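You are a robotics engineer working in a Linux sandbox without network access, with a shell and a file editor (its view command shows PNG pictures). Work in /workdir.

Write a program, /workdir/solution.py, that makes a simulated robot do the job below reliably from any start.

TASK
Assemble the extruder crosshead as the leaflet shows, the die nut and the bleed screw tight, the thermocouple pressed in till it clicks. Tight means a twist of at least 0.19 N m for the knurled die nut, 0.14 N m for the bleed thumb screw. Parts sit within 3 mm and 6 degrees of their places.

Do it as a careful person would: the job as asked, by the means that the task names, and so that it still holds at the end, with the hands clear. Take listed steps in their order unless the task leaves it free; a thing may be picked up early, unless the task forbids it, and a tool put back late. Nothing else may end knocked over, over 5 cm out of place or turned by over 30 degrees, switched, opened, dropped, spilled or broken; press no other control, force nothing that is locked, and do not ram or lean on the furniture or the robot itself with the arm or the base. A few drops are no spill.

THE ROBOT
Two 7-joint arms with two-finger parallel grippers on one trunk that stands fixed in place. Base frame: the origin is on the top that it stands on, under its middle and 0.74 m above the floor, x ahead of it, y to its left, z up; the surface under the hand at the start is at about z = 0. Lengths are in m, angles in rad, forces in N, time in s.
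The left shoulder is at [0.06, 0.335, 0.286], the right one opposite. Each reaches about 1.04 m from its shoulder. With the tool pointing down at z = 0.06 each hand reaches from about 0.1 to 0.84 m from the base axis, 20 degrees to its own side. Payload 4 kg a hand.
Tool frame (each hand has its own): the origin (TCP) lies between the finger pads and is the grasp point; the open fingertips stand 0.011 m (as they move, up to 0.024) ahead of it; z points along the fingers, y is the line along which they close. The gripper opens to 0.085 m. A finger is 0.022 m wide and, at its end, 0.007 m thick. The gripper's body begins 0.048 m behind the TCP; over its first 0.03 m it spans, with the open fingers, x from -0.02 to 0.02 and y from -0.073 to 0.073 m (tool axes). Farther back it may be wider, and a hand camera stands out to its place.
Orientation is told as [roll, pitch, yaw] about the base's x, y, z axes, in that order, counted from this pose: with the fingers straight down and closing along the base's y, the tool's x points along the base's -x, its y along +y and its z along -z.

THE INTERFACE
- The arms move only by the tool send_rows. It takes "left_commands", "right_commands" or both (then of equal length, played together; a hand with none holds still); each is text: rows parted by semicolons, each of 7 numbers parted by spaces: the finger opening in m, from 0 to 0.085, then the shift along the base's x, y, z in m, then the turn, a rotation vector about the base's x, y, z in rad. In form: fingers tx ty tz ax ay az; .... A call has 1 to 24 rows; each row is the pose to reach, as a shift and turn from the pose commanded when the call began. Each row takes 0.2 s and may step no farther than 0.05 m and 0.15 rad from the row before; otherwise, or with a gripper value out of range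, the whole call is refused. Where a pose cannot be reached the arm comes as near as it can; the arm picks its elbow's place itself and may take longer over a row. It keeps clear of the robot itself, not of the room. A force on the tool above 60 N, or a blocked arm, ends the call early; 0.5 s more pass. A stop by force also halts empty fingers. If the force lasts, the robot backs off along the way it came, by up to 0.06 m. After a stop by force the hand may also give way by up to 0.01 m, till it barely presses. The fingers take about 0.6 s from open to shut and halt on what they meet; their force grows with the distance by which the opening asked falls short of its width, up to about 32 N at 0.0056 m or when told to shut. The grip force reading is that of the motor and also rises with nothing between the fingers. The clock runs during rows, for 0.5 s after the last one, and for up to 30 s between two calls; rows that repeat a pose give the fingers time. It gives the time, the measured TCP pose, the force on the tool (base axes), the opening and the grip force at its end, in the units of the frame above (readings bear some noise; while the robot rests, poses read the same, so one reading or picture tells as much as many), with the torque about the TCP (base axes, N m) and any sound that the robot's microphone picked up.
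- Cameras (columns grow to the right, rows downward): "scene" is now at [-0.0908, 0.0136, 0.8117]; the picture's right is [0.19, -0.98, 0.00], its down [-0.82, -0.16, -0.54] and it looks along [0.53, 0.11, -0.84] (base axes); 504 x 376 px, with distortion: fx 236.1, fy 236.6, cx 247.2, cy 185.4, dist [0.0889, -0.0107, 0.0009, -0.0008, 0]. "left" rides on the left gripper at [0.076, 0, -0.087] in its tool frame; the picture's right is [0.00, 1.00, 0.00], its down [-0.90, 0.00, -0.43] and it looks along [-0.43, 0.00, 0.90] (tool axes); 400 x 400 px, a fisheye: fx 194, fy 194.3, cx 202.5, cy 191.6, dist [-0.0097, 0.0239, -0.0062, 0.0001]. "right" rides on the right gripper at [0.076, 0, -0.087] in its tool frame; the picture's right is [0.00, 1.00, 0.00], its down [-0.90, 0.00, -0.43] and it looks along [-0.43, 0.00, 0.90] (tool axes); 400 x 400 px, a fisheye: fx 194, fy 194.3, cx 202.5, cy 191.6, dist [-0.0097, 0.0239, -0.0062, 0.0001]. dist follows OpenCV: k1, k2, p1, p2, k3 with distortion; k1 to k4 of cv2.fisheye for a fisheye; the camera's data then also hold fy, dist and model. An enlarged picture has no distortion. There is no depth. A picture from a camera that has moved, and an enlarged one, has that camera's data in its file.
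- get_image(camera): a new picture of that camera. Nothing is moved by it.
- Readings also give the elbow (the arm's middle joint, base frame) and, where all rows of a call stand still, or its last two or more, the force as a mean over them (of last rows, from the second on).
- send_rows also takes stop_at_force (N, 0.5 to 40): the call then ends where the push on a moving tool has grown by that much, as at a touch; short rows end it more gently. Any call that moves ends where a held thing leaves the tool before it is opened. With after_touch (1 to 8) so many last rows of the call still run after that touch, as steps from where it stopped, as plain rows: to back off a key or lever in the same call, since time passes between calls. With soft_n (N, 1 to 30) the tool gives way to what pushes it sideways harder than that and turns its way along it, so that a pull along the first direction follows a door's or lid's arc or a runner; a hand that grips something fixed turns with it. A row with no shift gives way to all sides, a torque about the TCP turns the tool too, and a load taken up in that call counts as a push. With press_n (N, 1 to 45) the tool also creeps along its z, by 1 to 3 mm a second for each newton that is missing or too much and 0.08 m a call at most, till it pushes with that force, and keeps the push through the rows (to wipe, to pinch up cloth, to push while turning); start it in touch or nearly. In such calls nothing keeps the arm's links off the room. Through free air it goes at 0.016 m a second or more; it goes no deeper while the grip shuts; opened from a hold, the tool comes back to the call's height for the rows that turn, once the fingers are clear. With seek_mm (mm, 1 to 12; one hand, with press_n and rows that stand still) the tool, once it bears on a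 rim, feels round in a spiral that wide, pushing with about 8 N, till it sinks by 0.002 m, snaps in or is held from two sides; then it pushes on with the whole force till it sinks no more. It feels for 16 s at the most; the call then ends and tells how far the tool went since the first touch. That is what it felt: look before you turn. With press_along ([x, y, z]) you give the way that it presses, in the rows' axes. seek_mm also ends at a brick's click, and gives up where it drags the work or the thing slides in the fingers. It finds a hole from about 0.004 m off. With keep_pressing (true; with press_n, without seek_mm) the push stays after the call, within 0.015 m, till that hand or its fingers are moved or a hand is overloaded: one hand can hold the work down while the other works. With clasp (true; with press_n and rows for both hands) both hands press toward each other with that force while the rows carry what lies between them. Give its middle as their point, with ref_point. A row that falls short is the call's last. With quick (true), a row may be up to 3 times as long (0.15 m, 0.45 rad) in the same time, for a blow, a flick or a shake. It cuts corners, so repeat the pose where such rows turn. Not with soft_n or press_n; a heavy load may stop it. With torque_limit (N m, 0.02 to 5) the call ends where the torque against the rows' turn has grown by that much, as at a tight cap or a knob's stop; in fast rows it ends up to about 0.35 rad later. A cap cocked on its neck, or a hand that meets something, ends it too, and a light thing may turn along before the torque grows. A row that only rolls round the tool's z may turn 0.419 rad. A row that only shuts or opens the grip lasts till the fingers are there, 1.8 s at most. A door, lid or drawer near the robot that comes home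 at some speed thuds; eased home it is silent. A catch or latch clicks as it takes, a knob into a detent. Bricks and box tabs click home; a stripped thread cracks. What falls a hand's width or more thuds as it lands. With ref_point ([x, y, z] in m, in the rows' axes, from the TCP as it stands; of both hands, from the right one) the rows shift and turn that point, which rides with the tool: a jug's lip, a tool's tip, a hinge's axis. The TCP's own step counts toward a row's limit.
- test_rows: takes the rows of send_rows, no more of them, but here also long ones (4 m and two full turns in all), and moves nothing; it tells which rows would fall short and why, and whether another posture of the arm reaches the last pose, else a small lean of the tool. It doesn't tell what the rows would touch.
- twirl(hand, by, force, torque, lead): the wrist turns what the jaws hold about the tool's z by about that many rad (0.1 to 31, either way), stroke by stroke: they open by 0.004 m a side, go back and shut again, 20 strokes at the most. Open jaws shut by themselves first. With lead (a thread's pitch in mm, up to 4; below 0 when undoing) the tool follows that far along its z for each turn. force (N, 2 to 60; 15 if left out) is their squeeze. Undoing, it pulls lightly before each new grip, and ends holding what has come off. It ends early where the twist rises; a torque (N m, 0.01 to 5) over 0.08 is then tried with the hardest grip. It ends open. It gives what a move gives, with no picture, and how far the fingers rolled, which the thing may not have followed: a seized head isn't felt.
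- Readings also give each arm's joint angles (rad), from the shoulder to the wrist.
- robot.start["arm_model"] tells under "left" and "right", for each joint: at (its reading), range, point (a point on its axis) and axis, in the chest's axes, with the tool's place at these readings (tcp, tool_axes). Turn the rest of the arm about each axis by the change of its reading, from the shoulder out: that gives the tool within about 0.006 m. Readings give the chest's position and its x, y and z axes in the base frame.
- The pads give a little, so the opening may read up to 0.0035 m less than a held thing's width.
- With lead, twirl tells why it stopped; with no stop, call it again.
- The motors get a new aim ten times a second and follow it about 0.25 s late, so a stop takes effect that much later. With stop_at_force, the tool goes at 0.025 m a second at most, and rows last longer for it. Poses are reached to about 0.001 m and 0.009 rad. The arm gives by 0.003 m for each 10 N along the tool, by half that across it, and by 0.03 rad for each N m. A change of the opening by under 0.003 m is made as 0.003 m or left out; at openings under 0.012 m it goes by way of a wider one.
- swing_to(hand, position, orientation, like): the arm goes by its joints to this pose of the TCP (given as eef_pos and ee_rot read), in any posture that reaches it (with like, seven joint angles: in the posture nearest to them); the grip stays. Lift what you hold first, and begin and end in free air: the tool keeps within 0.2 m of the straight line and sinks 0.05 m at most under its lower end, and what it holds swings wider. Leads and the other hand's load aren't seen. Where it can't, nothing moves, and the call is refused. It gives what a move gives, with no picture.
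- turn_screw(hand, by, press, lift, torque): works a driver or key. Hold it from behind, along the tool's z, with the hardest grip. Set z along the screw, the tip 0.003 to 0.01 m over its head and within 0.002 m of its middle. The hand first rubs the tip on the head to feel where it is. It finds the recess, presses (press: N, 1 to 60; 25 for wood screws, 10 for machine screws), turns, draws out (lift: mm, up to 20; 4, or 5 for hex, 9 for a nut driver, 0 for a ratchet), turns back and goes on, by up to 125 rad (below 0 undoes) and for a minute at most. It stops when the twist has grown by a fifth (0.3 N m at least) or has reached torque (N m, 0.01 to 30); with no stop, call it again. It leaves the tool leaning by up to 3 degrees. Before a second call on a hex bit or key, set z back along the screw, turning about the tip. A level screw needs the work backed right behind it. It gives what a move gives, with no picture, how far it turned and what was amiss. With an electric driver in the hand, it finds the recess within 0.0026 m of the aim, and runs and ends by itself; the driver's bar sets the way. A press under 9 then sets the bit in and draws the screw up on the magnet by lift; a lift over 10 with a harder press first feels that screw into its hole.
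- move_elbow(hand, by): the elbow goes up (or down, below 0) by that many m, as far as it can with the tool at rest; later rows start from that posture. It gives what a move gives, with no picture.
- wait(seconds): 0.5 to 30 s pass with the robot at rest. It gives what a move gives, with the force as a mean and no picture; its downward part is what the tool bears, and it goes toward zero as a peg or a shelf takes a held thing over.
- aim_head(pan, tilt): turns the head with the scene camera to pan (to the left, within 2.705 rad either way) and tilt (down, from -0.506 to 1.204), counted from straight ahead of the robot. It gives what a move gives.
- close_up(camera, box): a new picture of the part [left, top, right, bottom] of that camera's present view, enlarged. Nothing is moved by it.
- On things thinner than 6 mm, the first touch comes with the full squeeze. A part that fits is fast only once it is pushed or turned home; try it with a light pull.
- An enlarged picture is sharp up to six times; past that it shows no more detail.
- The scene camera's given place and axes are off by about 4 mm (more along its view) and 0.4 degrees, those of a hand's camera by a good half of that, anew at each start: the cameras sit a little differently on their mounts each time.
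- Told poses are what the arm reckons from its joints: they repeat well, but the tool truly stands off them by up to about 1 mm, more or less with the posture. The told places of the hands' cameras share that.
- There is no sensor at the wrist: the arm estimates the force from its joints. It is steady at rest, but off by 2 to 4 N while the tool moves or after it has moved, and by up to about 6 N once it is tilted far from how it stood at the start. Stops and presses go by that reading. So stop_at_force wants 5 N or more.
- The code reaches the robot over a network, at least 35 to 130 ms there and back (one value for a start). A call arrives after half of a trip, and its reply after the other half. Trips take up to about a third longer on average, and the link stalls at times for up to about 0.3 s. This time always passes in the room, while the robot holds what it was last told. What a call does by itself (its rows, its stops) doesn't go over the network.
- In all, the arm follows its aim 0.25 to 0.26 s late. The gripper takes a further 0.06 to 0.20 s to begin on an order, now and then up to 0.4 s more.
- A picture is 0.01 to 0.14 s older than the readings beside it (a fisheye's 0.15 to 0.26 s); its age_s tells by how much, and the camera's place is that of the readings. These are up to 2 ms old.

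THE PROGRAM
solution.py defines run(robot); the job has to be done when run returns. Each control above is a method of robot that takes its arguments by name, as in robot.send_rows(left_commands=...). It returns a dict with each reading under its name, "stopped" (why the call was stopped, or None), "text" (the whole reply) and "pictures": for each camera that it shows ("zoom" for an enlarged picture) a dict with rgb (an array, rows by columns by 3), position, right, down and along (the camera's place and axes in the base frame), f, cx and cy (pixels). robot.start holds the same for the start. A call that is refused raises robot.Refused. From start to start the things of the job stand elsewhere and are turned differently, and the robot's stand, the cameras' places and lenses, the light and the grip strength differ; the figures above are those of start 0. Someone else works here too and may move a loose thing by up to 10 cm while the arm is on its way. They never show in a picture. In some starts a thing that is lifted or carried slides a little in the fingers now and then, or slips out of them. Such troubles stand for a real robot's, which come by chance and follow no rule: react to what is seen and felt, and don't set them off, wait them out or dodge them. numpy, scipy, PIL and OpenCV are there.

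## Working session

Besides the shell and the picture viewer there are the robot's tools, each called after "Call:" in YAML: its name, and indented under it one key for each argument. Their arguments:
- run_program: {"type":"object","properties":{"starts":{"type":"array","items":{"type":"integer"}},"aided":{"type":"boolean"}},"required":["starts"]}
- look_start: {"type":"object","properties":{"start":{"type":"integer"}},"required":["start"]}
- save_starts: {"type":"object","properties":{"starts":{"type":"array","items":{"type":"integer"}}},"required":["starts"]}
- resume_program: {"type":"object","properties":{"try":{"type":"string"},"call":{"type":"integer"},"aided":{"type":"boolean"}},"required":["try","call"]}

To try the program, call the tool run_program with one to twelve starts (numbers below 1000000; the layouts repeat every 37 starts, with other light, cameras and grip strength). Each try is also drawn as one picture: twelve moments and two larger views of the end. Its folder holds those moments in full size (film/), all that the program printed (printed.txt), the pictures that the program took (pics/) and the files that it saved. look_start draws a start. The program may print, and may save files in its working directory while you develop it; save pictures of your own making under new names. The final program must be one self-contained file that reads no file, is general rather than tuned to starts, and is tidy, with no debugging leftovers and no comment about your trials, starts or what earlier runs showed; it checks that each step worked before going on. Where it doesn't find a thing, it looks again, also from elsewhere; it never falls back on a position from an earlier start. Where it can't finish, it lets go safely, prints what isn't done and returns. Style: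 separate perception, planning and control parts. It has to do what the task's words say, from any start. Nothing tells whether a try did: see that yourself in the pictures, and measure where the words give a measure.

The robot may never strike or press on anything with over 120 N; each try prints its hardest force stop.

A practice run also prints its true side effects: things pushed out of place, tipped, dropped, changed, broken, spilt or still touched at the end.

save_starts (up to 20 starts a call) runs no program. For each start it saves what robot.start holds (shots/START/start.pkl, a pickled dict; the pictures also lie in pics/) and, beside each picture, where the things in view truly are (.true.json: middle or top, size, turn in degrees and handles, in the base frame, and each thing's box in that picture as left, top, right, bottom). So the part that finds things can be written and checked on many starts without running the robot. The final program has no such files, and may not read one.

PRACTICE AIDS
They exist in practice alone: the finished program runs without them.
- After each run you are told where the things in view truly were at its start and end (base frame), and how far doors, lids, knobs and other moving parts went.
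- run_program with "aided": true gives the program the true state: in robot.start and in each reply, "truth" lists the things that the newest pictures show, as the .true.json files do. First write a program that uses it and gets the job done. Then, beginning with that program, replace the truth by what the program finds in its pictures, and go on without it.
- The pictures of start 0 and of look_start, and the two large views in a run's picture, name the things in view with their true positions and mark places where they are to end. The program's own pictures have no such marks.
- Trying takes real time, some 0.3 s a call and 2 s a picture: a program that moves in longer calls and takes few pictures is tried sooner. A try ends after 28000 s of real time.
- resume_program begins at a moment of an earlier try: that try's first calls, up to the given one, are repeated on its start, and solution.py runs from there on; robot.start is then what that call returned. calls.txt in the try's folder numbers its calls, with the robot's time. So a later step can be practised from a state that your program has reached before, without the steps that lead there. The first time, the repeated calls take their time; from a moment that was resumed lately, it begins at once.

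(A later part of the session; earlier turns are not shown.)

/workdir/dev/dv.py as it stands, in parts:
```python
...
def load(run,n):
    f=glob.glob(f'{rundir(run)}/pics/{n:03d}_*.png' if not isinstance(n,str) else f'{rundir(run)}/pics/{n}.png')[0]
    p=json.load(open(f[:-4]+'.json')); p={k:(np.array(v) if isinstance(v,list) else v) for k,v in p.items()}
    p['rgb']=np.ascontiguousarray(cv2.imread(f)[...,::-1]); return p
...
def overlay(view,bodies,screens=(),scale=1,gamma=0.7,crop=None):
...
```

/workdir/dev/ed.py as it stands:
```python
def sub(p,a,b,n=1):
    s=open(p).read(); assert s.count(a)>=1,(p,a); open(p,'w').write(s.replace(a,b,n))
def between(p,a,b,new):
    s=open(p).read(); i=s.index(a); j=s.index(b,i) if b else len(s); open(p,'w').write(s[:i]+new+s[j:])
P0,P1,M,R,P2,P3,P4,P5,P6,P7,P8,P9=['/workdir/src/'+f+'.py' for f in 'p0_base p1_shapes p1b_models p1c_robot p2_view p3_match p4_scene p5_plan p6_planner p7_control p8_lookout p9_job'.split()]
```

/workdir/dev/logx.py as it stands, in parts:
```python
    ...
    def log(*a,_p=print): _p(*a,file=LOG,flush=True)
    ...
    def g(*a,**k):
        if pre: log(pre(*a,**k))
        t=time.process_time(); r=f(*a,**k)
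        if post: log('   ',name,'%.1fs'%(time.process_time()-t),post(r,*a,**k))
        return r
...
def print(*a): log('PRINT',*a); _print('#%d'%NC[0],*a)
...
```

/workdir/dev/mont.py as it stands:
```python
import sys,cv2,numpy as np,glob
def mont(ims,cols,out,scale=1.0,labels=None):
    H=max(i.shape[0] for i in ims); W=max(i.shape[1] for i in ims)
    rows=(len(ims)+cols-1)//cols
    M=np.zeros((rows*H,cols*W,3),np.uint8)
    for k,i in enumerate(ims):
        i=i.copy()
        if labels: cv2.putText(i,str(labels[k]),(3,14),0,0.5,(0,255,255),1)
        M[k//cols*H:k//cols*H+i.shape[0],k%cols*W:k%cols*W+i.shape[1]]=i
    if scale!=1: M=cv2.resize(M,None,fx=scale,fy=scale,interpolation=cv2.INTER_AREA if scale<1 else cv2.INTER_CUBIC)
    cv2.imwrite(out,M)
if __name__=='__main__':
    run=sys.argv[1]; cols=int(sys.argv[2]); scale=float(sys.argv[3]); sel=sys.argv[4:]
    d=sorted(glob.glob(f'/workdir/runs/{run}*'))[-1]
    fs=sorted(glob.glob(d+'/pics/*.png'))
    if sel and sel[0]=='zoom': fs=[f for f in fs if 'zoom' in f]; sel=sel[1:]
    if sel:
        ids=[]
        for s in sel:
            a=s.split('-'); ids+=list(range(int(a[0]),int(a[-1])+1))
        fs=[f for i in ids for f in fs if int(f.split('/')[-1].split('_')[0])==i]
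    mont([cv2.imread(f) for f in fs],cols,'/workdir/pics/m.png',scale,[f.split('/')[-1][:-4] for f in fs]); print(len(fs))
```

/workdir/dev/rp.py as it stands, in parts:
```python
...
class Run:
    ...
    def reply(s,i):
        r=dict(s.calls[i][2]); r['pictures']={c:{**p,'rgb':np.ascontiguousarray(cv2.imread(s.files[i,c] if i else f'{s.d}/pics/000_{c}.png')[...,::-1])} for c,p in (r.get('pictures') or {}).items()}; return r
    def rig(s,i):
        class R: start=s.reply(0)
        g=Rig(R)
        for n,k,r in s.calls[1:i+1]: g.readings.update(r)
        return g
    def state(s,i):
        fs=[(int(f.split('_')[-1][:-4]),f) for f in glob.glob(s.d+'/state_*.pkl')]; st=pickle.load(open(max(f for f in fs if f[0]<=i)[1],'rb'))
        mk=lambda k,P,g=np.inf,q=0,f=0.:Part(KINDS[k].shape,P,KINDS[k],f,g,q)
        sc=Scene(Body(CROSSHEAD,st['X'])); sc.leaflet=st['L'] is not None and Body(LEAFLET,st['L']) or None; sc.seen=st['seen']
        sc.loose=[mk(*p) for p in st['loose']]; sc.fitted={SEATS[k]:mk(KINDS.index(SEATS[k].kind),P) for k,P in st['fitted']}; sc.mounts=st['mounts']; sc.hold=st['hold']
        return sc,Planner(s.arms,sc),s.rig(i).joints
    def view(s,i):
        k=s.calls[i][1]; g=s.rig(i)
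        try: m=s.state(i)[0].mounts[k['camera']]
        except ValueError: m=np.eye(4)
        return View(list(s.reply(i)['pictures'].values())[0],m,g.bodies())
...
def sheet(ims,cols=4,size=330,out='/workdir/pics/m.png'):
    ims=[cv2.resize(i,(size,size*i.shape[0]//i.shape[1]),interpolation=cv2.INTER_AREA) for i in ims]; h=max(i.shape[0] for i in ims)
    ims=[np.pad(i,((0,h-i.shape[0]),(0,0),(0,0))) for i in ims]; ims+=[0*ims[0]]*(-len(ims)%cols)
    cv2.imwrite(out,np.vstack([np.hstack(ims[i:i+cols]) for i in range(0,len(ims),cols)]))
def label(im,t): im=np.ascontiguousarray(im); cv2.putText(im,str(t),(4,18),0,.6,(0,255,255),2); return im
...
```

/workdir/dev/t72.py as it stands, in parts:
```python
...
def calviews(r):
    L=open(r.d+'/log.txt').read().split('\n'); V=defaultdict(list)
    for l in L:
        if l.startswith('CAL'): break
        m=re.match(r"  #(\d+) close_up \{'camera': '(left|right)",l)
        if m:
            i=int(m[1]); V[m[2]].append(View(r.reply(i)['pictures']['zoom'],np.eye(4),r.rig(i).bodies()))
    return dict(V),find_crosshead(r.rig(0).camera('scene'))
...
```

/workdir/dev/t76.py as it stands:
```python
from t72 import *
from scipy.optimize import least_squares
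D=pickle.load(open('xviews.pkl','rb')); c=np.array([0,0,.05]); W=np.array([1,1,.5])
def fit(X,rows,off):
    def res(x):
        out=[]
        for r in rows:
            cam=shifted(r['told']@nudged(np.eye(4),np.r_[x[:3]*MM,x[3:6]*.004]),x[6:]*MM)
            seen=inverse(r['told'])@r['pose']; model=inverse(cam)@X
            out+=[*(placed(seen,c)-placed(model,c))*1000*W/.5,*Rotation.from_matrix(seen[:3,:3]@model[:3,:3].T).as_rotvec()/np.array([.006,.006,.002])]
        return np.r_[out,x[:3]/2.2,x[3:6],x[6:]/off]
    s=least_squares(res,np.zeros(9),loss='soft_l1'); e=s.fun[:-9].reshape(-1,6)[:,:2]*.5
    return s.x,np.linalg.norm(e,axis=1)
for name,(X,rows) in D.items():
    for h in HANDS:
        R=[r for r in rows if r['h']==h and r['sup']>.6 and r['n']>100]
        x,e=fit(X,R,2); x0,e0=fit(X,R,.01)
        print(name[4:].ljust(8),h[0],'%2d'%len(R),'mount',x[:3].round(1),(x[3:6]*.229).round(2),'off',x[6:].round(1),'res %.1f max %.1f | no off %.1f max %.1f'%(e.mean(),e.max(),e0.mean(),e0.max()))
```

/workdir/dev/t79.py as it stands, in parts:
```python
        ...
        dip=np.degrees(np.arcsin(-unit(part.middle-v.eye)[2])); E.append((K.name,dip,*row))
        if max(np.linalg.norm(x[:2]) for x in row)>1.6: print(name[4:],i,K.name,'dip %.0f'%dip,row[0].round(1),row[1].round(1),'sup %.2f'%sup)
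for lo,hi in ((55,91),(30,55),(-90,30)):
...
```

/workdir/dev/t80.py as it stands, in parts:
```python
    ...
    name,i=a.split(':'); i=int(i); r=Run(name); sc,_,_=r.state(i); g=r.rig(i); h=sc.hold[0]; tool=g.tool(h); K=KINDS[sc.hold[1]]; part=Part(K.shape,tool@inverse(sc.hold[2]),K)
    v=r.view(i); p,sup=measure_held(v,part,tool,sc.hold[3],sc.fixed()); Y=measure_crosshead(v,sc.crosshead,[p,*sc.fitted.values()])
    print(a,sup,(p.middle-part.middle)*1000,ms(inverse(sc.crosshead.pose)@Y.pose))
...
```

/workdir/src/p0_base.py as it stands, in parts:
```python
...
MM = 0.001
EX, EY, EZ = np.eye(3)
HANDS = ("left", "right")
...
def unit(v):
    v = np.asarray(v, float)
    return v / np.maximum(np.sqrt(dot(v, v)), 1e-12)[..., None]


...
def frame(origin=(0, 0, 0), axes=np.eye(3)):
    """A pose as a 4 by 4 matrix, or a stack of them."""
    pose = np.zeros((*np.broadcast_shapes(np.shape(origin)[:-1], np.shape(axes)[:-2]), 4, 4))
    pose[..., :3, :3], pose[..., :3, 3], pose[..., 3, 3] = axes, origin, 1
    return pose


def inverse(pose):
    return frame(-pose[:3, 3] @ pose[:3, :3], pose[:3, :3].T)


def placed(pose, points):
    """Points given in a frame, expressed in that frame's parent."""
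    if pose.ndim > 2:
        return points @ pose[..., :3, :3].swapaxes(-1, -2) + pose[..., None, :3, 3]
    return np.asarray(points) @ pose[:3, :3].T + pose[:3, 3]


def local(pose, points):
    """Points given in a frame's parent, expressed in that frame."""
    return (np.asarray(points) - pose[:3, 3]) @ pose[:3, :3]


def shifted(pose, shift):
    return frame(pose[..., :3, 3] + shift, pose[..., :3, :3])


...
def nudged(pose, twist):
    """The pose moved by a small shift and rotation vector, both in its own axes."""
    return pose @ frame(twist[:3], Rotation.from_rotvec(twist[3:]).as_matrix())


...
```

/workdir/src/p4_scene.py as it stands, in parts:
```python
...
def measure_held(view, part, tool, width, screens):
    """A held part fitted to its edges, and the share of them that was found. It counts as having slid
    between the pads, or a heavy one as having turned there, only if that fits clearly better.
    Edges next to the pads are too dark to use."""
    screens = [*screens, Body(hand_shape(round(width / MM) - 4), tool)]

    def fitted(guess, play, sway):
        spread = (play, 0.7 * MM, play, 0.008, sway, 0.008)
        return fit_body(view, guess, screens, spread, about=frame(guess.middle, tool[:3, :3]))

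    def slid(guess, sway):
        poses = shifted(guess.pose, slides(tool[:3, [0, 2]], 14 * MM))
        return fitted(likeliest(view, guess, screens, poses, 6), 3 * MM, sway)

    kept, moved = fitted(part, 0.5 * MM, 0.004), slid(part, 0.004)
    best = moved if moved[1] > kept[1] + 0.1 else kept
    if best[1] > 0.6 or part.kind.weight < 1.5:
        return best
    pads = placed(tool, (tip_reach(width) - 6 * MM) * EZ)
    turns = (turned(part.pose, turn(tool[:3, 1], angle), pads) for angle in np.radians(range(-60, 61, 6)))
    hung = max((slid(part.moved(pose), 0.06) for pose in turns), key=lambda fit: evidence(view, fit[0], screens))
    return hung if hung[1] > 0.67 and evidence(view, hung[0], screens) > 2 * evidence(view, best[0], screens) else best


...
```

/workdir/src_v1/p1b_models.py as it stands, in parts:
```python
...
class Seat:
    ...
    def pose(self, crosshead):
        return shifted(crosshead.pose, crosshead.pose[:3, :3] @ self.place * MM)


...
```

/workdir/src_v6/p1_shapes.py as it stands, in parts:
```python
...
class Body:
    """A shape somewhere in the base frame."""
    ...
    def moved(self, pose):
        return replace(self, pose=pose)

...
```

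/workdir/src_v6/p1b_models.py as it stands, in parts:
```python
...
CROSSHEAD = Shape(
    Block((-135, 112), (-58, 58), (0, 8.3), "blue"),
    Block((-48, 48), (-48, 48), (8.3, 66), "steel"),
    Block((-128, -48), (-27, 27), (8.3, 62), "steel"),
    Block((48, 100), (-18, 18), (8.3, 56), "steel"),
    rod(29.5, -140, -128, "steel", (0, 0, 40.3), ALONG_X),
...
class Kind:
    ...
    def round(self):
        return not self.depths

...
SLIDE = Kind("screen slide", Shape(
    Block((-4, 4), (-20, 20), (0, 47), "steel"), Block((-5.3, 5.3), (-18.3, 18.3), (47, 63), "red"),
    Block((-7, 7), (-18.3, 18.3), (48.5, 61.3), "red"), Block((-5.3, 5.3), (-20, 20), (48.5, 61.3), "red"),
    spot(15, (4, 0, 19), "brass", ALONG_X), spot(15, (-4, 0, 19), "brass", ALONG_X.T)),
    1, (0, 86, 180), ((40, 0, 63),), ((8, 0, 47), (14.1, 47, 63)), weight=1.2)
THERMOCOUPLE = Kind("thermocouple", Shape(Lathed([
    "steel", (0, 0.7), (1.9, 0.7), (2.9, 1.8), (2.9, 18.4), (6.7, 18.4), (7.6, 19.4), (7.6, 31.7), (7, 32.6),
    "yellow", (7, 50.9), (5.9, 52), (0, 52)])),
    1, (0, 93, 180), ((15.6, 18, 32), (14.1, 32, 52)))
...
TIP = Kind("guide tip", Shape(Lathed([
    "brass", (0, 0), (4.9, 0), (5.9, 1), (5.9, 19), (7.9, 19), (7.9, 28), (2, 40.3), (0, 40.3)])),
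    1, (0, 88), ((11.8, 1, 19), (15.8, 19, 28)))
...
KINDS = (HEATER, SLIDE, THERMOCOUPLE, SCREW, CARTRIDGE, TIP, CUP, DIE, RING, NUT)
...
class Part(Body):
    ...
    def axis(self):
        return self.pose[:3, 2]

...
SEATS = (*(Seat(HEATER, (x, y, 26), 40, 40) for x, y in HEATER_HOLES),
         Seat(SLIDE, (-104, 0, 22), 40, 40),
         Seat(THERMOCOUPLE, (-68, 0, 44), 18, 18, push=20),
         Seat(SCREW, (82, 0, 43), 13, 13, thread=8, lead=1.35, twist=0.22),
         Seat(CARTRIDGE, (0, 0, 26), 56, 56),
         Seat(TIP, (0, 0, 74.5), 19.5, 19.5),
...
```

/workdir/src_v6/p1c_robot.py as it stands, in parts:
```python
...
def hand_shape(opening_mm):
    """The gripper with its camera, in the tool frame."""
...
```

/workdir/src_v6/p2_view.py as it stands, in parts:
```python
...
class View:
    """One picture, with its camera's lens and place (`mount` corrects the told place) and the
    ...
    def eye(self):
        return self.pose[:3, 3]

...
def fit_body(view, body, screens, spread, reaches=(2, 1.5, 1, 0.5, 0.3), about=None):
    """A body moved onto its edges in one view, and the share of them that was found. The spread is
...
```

```bash
cd /workdir/dev; export OMP_NUM_THREADS=1 OPENBLAS_NUM_THREADS=1; sed -n 78,126p ../src/p1b_models.py; grep -n "def dimfit" -A16 dv.py | cut -c1-220; cat > t82.py <<'E'
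"""first look at each held part of a kind, at the pose it was taken"""
from t72 import *
CAL=pickle.load(open('cal.pkl','rb'))
def firsts(K,names=None):
    for name in names or CAL:
        r=Run(name); L=open(r.d+'/log.txt').read().split('\n'); fresh=False
        for k,l in enumerate(L[:-2]):
            if l.startswith('    measure '): fresh=True
            m=re.match(r"  #(\d+) close_up \{'camera': '(left|right)",l)
            if m and 'measure_held' in L[k+1] and fresh:
                fresh=False; i,h=int(m[1]),m[2]; sc,_,_=r.state(i)
                if KINDS[sc.hold[1]] is not K: continue
                tool=r.rig(i).tool(h); part=Part(K.shape,tool@inverse(sc.hold[2]),K); v=r.view(i); old=v.pose; v.pose=v.told@CAL[name][1][h]
                yield name,i,v,part,tool,sc.hold[3]
if __name__=='__main__':
    ims=[]
    for name,i,v,part,tool,w in firsts(globals()[sys.argv[1]],sys.argv[2:]):
        scr=[Body(hand_shape(round(w/MM)-4),tool)]
        p,s=fit_body(v,part,scr,(.5*MM,.7*MM,.5*MM,.008,.004,.008),about=frame(part.middle,tool[:3,:3])); ims.append(label(overlay(v,[p],scr,scale=5,crop=500),'%s %.2f'%(name[4:],s)))
    sheet(ims,5,260)
E
python3 t82.py TIP 015_start10 015_start88 015_start8 015_start9 015_start11 015_start34 015_start65 015_start72
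```

```text
            turns.append(turn(EY, np.pi / 2) @ turn(EZ, np.pi / 2))
        return [frame((*(-R[:2, 2] * self.height / 2), -(self.shape.skin(2 * MM) @ R[2]).min()), R) for R in turns]

    def steady_rests(self):
        """The rests in which it is safe to set it down: on a broad end or on its side."""
        def steady(rest):
            points = placed(rest, self.shape.skin(2 * MM))
            return np.linalg.norm(points[points[:, 2] < 0.3 * MM, :2], axis=1).max() > 4 * MM
        return [rest for rest in self.rests() if steady(rest)]


HEATER = Kind("cartridge heater", Shape(Lathed([
    "steel", (0, 0), (5.1, 0), (6.1, 1), (6.1, 41), "ceramic", (8.4, 41), (8.4, 59.5), (7.9, 60), (2.9, 60),
    "brass", (2.9, 65.6), (2.5, 66), (0, 66)])),
    4, (0, 87), ((12, 1, 41), (16.7, 41, 60)))
SLIDE = Kind("screen slide", Shape(
    Block((-4, 4), (-20, 20), (0, 47), "steel"), Block((-5.3, 5.3), (-18.3, 18.3), (47, 63), "red"),
    Block((-7, 7), (-18.3, 18.3), (48.5, 61.3), "red"), Block((-5.3, 5.3), (-20, 20), (48.5, 61.3), "red"),
    spot(15, (4, 0, 19), "brass", ALONG_X), spot(15, (-4, 0, 19), "brass", ALONG_X.T)),
    1, (0, 86, 180), ((40, 0, 63),), ((8, 0, 47), (14.1, 47, 63)), weight=1.2)
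THERMOCOUPLE = Kind("thermocouple", Shape(Lathed([
    "steel", (0, 0.7), (1.9, 0.7), (2.9, 1.8), (2.9, 18.4), (6.7, 18.4), (7.6, 19.4), (7.6, 31.7), (7, 32.6),
    "yellow", (7, 50.9), (5.9, 52), (0, 52)])),
    1, (0, 93, 180), ((15.6, 18, 32), (14.1, 32, 52)))
SCREW = Kind("bleed screw", Shape(Lathed([
    "brass", (0, 0), (3, 0), (3.9, 1), (3.9, 13), (7, 13), (7, 18), (12.6, 18), (12.6, 30.4), (12, 31), (0, 31)])),
    1, (0, 65, 90, 180), ((7.8, 1, 13), (14, 13, 18), (25.8, 18, 31)))
CARTRIDGE = Kind("flow cartridge", Shape(Lathed([
    "steel", (0, 0), (14, 0), (15, 1), (15, 12), "black", (15, 14), "steel", (15, 26.2), "black", (15, 35),
    "steel", (15, 67), (13.9, 68), (7.2, 68), (6.2, 67), "hole", (0, 67)])),
    1, (0, 90, 180), ((30, 0, 68),), weight=3.5)
TIP = Kind("guide tip", Shape(Lathed([
    "brass", (0, 0), (4.9, 0), (5.9, 1), (5.9, 19), (7.9, 19), (7.9, 28), (2, 40.3), (0, 40.3)])),
    1, (0, 88), ((11.8, 1, 19), (15.8, 19, 28)))
CUP = Kind("die cup", Shape(Lathed([
    "black", (10, 12), (15.3, 12), (15.3, 1), (16.3, 0), (19, 0), (19, 33.2), (18.2, 34), (12, 34), (11.3, 33.2),
    (11.3, 28), (10, 28), (10, 12)])),
    1, (0, 90, 180), ((38.1, 0, 34),), weight=2)
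DIE = Kind("extrusion die", Shape(Lathed([
    "steel", (2.4, 6), (6, 0), (11, 0), (11, 6), (8, 6), (8, 17), (7, 18), (2.4, 18), "hole", (2.4, 6)])),
    1, (0, 103, 180), ((21.8, 0, 6), (16, 6, 17)))
RING = Kind("thrust ring", Shape(Lathed([
    "copper", (8.4, 0.8), (9.2, 0), (17.2, 0), (18, 0.8), (18, 8.2), (17.2, 9), (9.2, 9), (8.4, 8.2), (8.4, 0.8)])),
    1, (0, 90), ((36, 0, 9),))
NUT = Kind("die nut", Shape(Lathed([
    "hole", (11.9, 57), (22, 57), (22, 0), "gunmetal", (26, 0), (27, 1), (27, 62.2), (26, 63), (11.9, 63),
    (11.9, 57)])),
    1, (0, 90, 180), ((53.9, 0, 63),), weight=4.5)
KINDS = (HEATER, SLIDE, THERMOCOUPLE, SCREW, CARTRIDGE, TIP, CUP, DIE, RING, NUT)
39:def dimfit(make,par,free,items,reaches,pose_spread,cams=0):
40-    """dev: fit model dimensions. items: list of (view, camkey, posekey); pose_spread: {posekey:(pose,spread6)}"""
41-    pk=list(pose_spread); ck=sorted({c for _,c,_ in items if c is not None}); par=dict(par)
42-    poses={k:v[0] for k,v in pose_spread.items()}; mounts={c:np.eye(4) for c in ck}; mounts[None]=np.eye(4)
43-    acc=np.zeros(6*len(pk)+6*len(ck)+len(free))
44-    sp=np.r_[np.concatenate([pose_spread[k][1] for k in pk]),np.tile([.002]*3+[.004]*3,len(ck)),[2.0]*len(free)]
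45-    for reach in reaches:
46-        sh=make(par); lines=[]
47-        for v,c,k in items: v.pose=v.told@mounts[c]; lines.append(Outline(v,Body(sh,poses[k]),getattr(v,'screens',()),reach))
48-        off,w=map(np.concatenate,zip(*(l.matches() for l in lines))); scale=np.concatenate([np.full(len(l.points),max(.5,l.reach/4)) for l in lines])
49-        J=np.zeros((len(off),len(sp))); i0=0
50-        alt=[make({**par,f:par[f]+0.02}) for f in free]
51-        for l,(v,c,k) in zip(lines,items):
52-            s=slice(i0,i0+len(l.points)); i0=s.stop
53-            if not len(l.points): continue
54-            def d(pts,P,C): return ((v.project(placed(P,pts),C)-l.pixels)*l.normals).sum(1)
55-            for j in range(6):
```

View /workdir/pics/m.png

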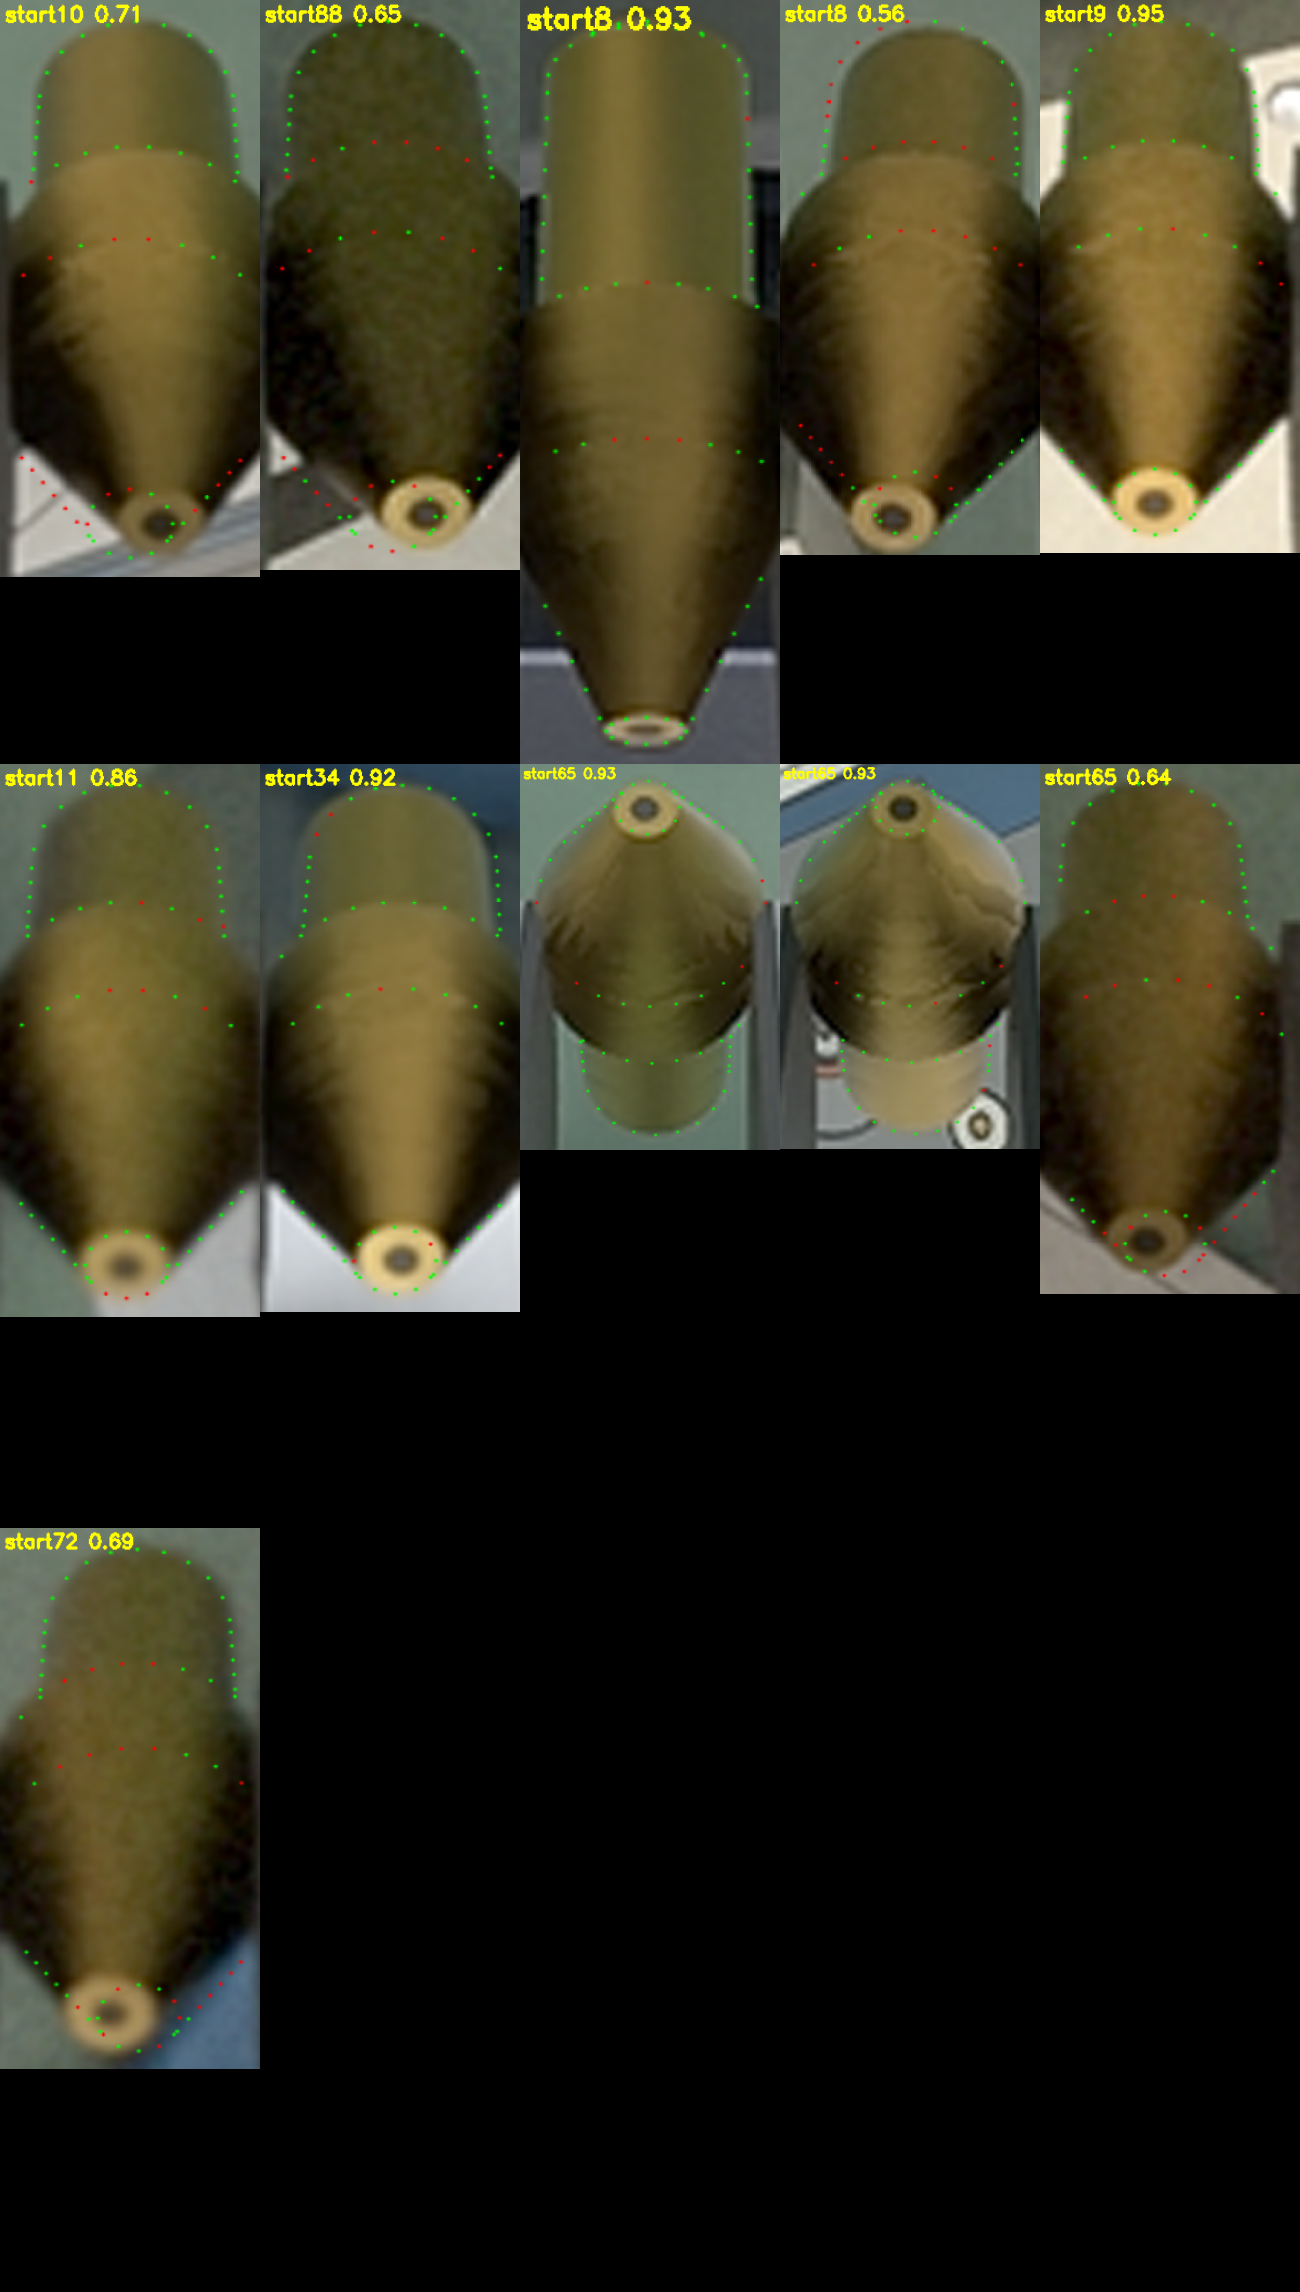

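```bash
cd /workdir/dev; export OMP_NUM_THREADS=1 OPENBLAS_NUM_THREADS=1; cat > t83.py <<'E'
"""collect holds: chains of regard views with truth -> holds.pkl"""
from t72 import *
from scipy.optimize import least_squares
exec(open('t76.py').read().split('for name,')[0].split('\n',2)[2])
CAL=pickle.load(open('cal.pkl','rb')); out=[]
for name in CAL:
    r=Run(name); L=open(r.d+'/log.txt').read().split('\n'); cur=None; X,rows=D[name]
    ref={h:fit(X,[q for q in rows if q['h']==h and q['sup']>.6 and q['n']>100],2)[0] for h in HANDS}
    for k,l in enumerate(L[:-6]):
        if l.startswith('    measure ') or l.startswith('    lower'): cur=None if l.startswith('    lower') else []
        m=re.match(r"  #(\d+) close_up \{'camera': '(left|right)",l)
        if m and 'measure_held' in L[k+1] and cur is not None:
            i,h=int(m[1]),m[2]; sc,_,_=r.state(i); g=r.rig(i); K=KINDS[sc.hold[1]]; tool=g.tool(h); part=Part(K.shape,tool@inverse(sc.hold[2]),K)
            T=[t for t in r.calls[i][2].get('truth',[]) if 'centre' in t and K.name.split()[-1] in t['name']]
            t=min(T,key=lambda t:np.linalg.norm(t['centre']-part.middle)) if T else None
            cur.append(dict(i=i,h=h,kind=sc.hold[1],grip=sc.hold[2],w=sc.hold[3],tool=tool,q=g.joints,pic=r.reply(i)['pictures']['zoom'],old=sc.mounts[h],fitted=[SEATS.index(s) for s in sc.fitted],true=t,aim='measure_crosshead' in L[k+2]))
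            if cur[-1]['aim'] and 'lower' in L[k+4]+L[k+5]: out.append(dict(name=name,X=X,cal=CAL[name],ref=ref[h],steps=cur,lower=[x for x in L[k+4:k+6] if 'lower' in x][0]))
pickle.dump(out,open('holds.pkl','wb')); print(len(out))
E
python3 t83.py; ls -la holds.pkl; cat > t84.py <<'E'
"""replay of holds"""
from t72 import *
import dv
H=pickle.load(open('holds.pkl','rb'))
def replay(H,mh=None,mx=None,verbose=1.6):
    E=defaultdict(list); mh=mh or measure_held; mx=mx or measure_crosshead
    for c in H:
        X=Body(CROSSHEAD,c['cal'][0]); grip=None
        for s in c['steps']:
            K=KINDS[s['kind']]; tool=s['tool']; M=c['cal'][1][s['h']]; v=View(s['pic'],M,[Body(hand_shape(round(s['w']/MM)),tool)]); fit=[SEATS[k].part(X) for k in s['fitted']]
            p=Part(K.shape,tool@inverse(s['grip'] if grip is None else grip),K)
            if grip is None: p=p.moved(shifted(p.pose,placed(v.pose@inverse(v.told@s['old']),p.middle)-p.middle))
            p,sup=mh(v,p,tool,s['w'],[X,*fit]); grip=inverse(p.pose)@tool
        if not s['true']: continue
        Y=mx(v,X,[p,*fit]); q=local(X.pose,p.middle); q[2]=.06; t=np.array(s['true']['centre'])
        if K is SLIDE: t=t+p.middle-placed(p.pose,.0315*EZ)
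        x=c['ref']; cam=shifted(v.told@nudged(np.eye(4),np.r_[x[:3]*MM,x[3:6]*.004]),x[6:]*MM); to=cam@inverse(v.pose)
        ep=(placed(to,p.middle)-t)*1000; ex=(placed(to@Y.pose,q)-placed(c['X'],q))*1000; e=ep-ex; ray=unit(p.middle-v.eye); dip=np.degrees(np.arcsin(-ray[2]))
        tilt=np.degrees(np.arccos(p.axis[2])); E[K.name].append((np.linalg.norm(e[:2]),e[2],ep@ray,ex@ray,sup))
        if np.linalg.norm(e[:2])>verbose: print('  ',c['name'][4:],s['i'],K.name,'dip %.0f'%dip,e.round(1),'along: part %.1f xh %.1f'%(ep@ray,ex@ray),'sup %.2f tilt %.0f/%d'%(sup,tilt,s['true']['tilt']),c['lower'].split('[')[-1][:-1] if '[' in c['lower'] else None)
    for k,e in E.items(): e=np.array(e); print(k[-12:].ljust(12),len(e),'xy rms %.2f z %.2f | along part %.1f+-%.1f xh %.1f+-%.1f sup %.2f'%(np.sqrt((e[:,0]**2).mean()),np.sqrt((e[:,1]**2).mean()),e[:,2].mean(),e[:,2].std(),e[:,3].mean(),e[:,3].std(),e[:,4].mean()))
if __name__=='__main__': replay([c for c in H if len(sys.argv)<2 or any(a in KINDS[c['steps'][0]['kind']].name for a in sys.argv[1:])])
E
python3 - <<'E'
from ed import *
sub(P4,'spread = (play, 0.7 * MM, play, 0.008, sway, 0.008)','spread = (play, 0.7 * MM, play, 0.03, sway, 0.015)')
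sub(P4,'best = moved if moved[1] > kept[1] + 0.1 else kept','best = moved if moved[1] > kept[1] + 0.08 + 20 * np.linalg.norm(moved[0].middle - part.middle) else kept')
E
time python3 t84.py
```

```text
255
-rw-r--r-- 1 agent agent 368266680 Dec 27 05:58 holds.pkl
   start15 276 bleed screw dip 42 [-1.3  1.  -0.5] along: part 1.5 xh -0.1 sup 0.83 tilt 1/1 -0.3  0.   8.6
   start33 179 thermocouple dip 1 [-0.  -1.8 -0.4] along: part -1.6 xh 0.2 sup 0.67 tilt 0/1  0.5  0.1 17.3
   start33 247 thermocouple dip 15 [ 1.9  1.2 -0.4] along: part -1.7 xh 0.4 sup 0.76 tilt 1/1 -0.4 -0.4 18.1
   start33 274 thermocouple dip 13 [ 1.4 -1.6 -0.3] along: part -2.3 xh -0.2 sup 0.75 tilt 1/0  0.3  0.4 17.7
   start36 214 thermocouple dip 66 [-0.6 -1.5  0.3] along: part -0.2 xh 0.5 sup 0.56 tilt 0/2  0.1 -0.8  0.9
   start51 191 thermocouple dip 15 [1.6 0.5 0.2] along: part -1.7 xh -0.0 sup 0.80 tilt 1/1 -0.8  0.7 17.7
   start58 193 thermocouple dip 1 [-1.8  1.6 -0.5] along: part -1.9 xh 0.5 sup 0.86 tilt 0/2  0.8  0.  17.2
   start10 182 thermocouple dip 14 [ 2.8 -0.6 -0.1] along: part -2.2 xh 0.4 sup 0.83 tilt 0/1 -0.6 -0.4 18. 
   start31 234 thermocouple dip 16 [ 2.1  1.4 -1.8] along: part 2.1 xh -0.8 sup 0.71 tilt 0/1  0.1 -0.2  1.2
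   start65 193 bleed screw dip 72 [-1.1  1.1 -0.4] along: part 0.3 xh -0.3 sup 0.72 tilt 1/9  0.6 -0.2 13. 
   start86 563 die cup dip 27 [-1.3 -1.1 -1.4] along: part 1.0 xh -1.1 sup 0.82 tilt 0/1  0.7 -0.6  5.4
   start88 191 thermocouple dip 14 [2.9 0.  0.7] along: part -3.1 xh -0.1 sup 0.76 tilt 0/0 -0.6 -0.2 17.5
   start88 251 thermocouple dip 1 [ 1.8 -2.3 -0.9] along: part -2.9 xh 0.1 sup 0.75 tilt 0/1 -0.8  0.2 17.1
   start88 438 guide tip dip 58 [-2.6  2.1 -5.5] along: part 6.5 xh 0.2 sup 0.77 tilt 0/3  0.2 -0.4 13.4
ridge heater 89 xy rms 0.67 z 0.58 | along part 0.4+-0.6 xh 0.0+-0.3 sup 0.92
screen slide 23 xy rms 0.66 z 0.88 | along part 0.7+-0.6 xh 0.1+-0.3 sup 0.87
thermocouple 27 xy rms 1.61 z 0.94 | along part -0.4+-1.5 xh 0.1+-0.4 sup 0.76
bleed screw  19 xy rms 0.93 z 0.83 | along part -0.3+-1.0 xh 0.2+-0.4 sup 0.83
ow cartridge 18 xy rms 0.53 z 0.61 | along part 0.4+-0.4 xh 0.1+-0.3 sup 0.90
guide tip    16 xy rms 1.04 z 1.69 | along part 0.8+-1.6 xh -0.1+-0.2 sup 0.87
die cup      17 xy rms 0.95 z 1.17 | along part 1.2+-0.3 xh -0.2+-0.3 sup 0.86
xtrusion die 16 xy rms 0.78 z 0.81 | along part 0.6+-0.7 xh -0.1+-0.2 sup 0.93
thrust ring  15 xy rms 0.71 z 0.92 | along part 0.8+-0.4 xh -0.1+-0.3 sup 0.92
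die nut      15 xy rms 0.72 z 0.44 | along part 0.5+-0.3 xh 0.1+-0.3 sup 0.92
real	2m16.390s
user	2m9.667s
sys	0m7.447s
```

```bash
cd /workdir/dev; export OMP_NUM_THREADS=1 OPENBLAS_NUM_THREADS=1; python3 - <<'E'
from t72 import *
H=[c for c in pickle.load(open('holds.pkl','rb')) if KINDS[c['steps'][0]['kind']] is THERMOCOUPLE]; pickle.dump(H,open('holds_t.pkl','wb')); ims=[]
for c in H:
    X=Body(CROSSHEAD,c['cal'][0]); grip=None; out=[]
    for s in c['steps']:
        K=KINDS[s['kind']]; tool=s['tool']; M=c['cal'][1][s['h']]; v=View(s['pic'],M,[Body(hand_shape(round(s['w']/MM)),tool)]); fit=[SEATS[k].part(X) for k in s['fitted']]
        p=Part(K.shape,tool@inverse(s['grip'] if grip is None else grip),K)
        x=c['ref']; cam=shifted(v.told@nudged(np.eye(4),np.r_[x[:3]*MM,x[3:6]*.004]),x[6:]*MM); to=cam@inverse(v.pose); ray=unit(p.middle-v.eye)
        err=lambda p:(placed(to,p.middle)-s['true']['centre'])@ray*1000 if s['true'] else np.nan
        if grip is None: out.append('pitch %3.0f start %.1f |'%(np.degrees(np.arccos(-s['grip'][2,2]))*np.sign(local(tool,p.pose[:3,3])[0]-local(tool,p.middle)[0]),err(p)))
        p,sup=measure_held(v,p,tool,s['w'],[X,*fit]); grip=inverse(p.pose)@tool; out.append('%.1f'%err(p))
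    free=fit_body(v,p,[X,*fit,Body(hand_shape(round(s['w']/MM)-4),tool)],(6*MM,MM,6*MM,.03,.004,.015),about=frame(p.middle,tool[:3,:3]))[0]
    print(c['name'][4:].ljust(8),s['i'],'dip %2.0f'%np.degrees(np.arcsin(-ray[2])),*out,'free %.1f'%err(free))
E
```

```text
start15  246 dip 16 pitch  45 start -0.4 | -0.3 -0.8 -1.5 free -3.2
start33  179 dip  1 pitch  60 start 0.6 | 0.9 -1.0 -1.0 free -1.8
start33  247 dip 14 pitch  45 start -0.7 | -0.7 -0.2 -0.5 free -3.4
start33  274 dip 13 pitch  45 start -0.2 | -0.3 -2.5 -2.4 free -2.0
start35  167 dip 65 pitch -60 start -0.4 | -0.4 -0.5 0.2 free 0.2
start36  214 dip 66 pitch -60 start -0.6 | 0.4 1.4 1.1 free 0.2
start40  169 dip 16 pitch  45 start -1.0 | -1.0 -0.4 -0.9 free -1.9
start40  199 dip 13 pitch  45 start 0.1 | 0.0 -0.7 -0.4 free -3.4
start49  183 dip 65 pitch -60 start 1.4 | 1.4 0.6 0.9 free -0.5
start50  160 dip 31 pitch  30 start -0.0 | -0.1 0.0 -0.1 free -2.2
start51  191 dip 15 pitch  45 start -0.6 | -0.6 -1.1 -0.7 free -1.7
start58  193 dip  0 pitch  60 start 0.4 | 0.5 1.0 0.7 free -1.6
start58  220 dip  0 pitch  60 start -1.6 | -1.6 -0.5 -0.6 free -2.4
start58  247 dip  0 pitch  60 start -0.8 | -0.8 0.3 0.1 free -1.8
start10  182 dip 14 pitch  45 start -0.4 | -0.4 -2.3 -2.3 free -1.5
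start11  160 dip  1 pitch  60 start 0.2 | 0.2 0.7 0.7 free -0.6
start16  302 dip 78 pitch -45 start 0.6 | 1.0 1.3 0.4 free 1.0
start16  419 dip 66 pitch -60 start 0.6 | 0.0 0.2 -0.1 free -0.1
start31  174 dip 65 pitch -60 start -0.2 | -0.2 -1.1 -0.9 free -0.2
start31  234 dip 16 pitch  45 start 1.7 | 1.6 1.1 -2.7 free -3.1
start34  207 dip  1 pitch  60 start -0.4 | -0.4 -0.7 0.2 free -2.0
start72  179 dip 66 pitch -60 start 1.1 | 1.5 0.4 0.3 free -1.3
start8   204 dip 79 pitch -45 start -1.0 | -1.0 -0.7 -1.1 free 1.4
start86  276 dip 78 pitch -45 start 2.4 | 2.4 1.8 1.3 free 1.0
start88  191 dip 14 pitch  45 start -0.5 | -0.4 -2.9 -2.9 free -4.2
start88  251 dip  1 pitch  60 start 0.1 | 0.1 -2.9 -3.4 free -4.1
start9   218 dip 13 pitch  45 start -0.1 | -0.1 -3.6 -2.9 free -2.8
```

```bash
cd /workdir/dev; export OMP_NUM_THREADS=1 OPENBLAS_NUM_THREADS=1; python3 - <<'E'
from t72 import *
H=[c for c in pickle.load(open('holds.pkl','rb')) if KINDS[c['steps'][0]['kind']] is TIP]; pickle.dump(H,open('holds_p.pkl','wb')); ims=[]
for c in H:
    X=Body(CROSSHEAD,c['cal'][0]); grip=None; out=[]
    for s in c['steps']:
        K=KINDS[s['kind']]; tool=s['tool']; M=c['cal'][1][s['h']]; v=View(s['pic'],M,[Body(hand_shape(round(s['w']/MM)),tool)]); fit=[SEATS[k].part(X) for k in s['fitted']]
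        p=Part(K.shape,tool@inverse(s['grip'] if grip is None else grip),K)
        if grip is None: p=p.moved(shifted(p.pose,placed(v.pose@inverse(v.told@s['old']),p.middle)-p.middle))
        q,sup=measure_held(v,p,tool,s['w'],[X,*fit]); grip=inverse(q.pose)@tool; out.append('%s t%.0f/%s %.2f'%(((q.middle-p.middle)@tool[:3,:3]*1000).round(1),np.degrees(np.arccos(q.axis[2])),s['true'] and s['true']['tilt'],sup))
    print(c['name'][4:].ljust(8),*out)
E
```

```text
start15  [-0.1 -0.  -0. ] t1/1 0.88 [-0.  0.  0.] t1/1 0.92 [ 0.2 -0.1  0.1] t1/0 0.89
start33  [-0.1  0.2 -0. ] t1/3 0.59 [-0.6  0.1  0.2] t2/3 0.71 [-0.2  0.2 -0.1] t2/3 0.80
start40  [-0.2  0.2 -0.1] t1/1 0.90 [ 0.  -0.1  0.1] t1/1 0.89 [-0.1  0.1 -0.1] t0/0 0.91
start50  [0.3 0.6 0.3] t1/1 0.84 [-2.  -0.1  2.3] t1/1 0.91 [ 0.2 -0.2  0.1] t0/1 0.86
start58  [ 0.3 -0.1  0.2] t1/1 0.76 [-0.2 -0.2 -0. ] t0/1 0.81 [-0.  0.  0.] t1/1 0.84
start10  [-0.1  0.2 -0. ] t0/2 0.75 [ 0.   0.5 -0. ] t1/3 0.54 [0.3 0.4 0.2] t2/3 0.88
start11  [0.2 0.2 0.2] t1/1 0.79 [-0.3  0.1 -0.1] t0/0 0.86 [0.2 0.  0.2] t1/1 0.85
start16  [0.1 0.1 0.1] t1/1 0.85 [-0.1 -0.3 -0. ] t1/1 0.97 [-0.1  0.1 -0.1] t0/0 0.86
start31  [ 0.2 -0.   0.2] t1/1 0.88 [-0.  0. -0.] t1/1 0.91 [-0.1  0.  -0.1] t1/1 0.91
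start34  [ 0.  -0.1  0. ] t1/2 0.95 [-0.1  0.2  0. ] t1/1 0.92 [ 0.4 -0.3  0.4] t1/1 0.89
start65  [-0.1 -0.4 -0. ] t1/1 0.90 [-0.2  0.6 -0.1] t1/1 0.89 [-0.1  0.3 -0.1] t1/1 0.94
start72  [-0.1 -0.2 -0. ] t2/2 0.86 [ 0.1 -0.1  0.2] t2/2 0.88 [ 0.2 -0.1  0.2] t2/2 0.85
start73  [0.1 0.2 0.1] t0/1 0.57 [0.2 0.8 0.2] t1/1 0.90 [-0.1 -0.1 -0.1] t1/1 0.86
start86  [ 0.1 -0.1  0.1] t2/2 0.88 [-0.4  0.4 -0.3] t2/2 0.85 [ 0.2 -0.2  0.1] t2/2 0.89
start88  [-2.3 -0.2  5.6] t0/3 0.84 [0.4 0.1 0.2] t0/3 0.75 [ 0.1 -0.   0. ] t0/3 0.77
start9   [ 0.2 -0.4  0.2] t1/1 0.95 [-0.6 -0.  -0.4] t0/0 0.90 [-0.1 -0.1 -0. ] t0/0 0.89
```

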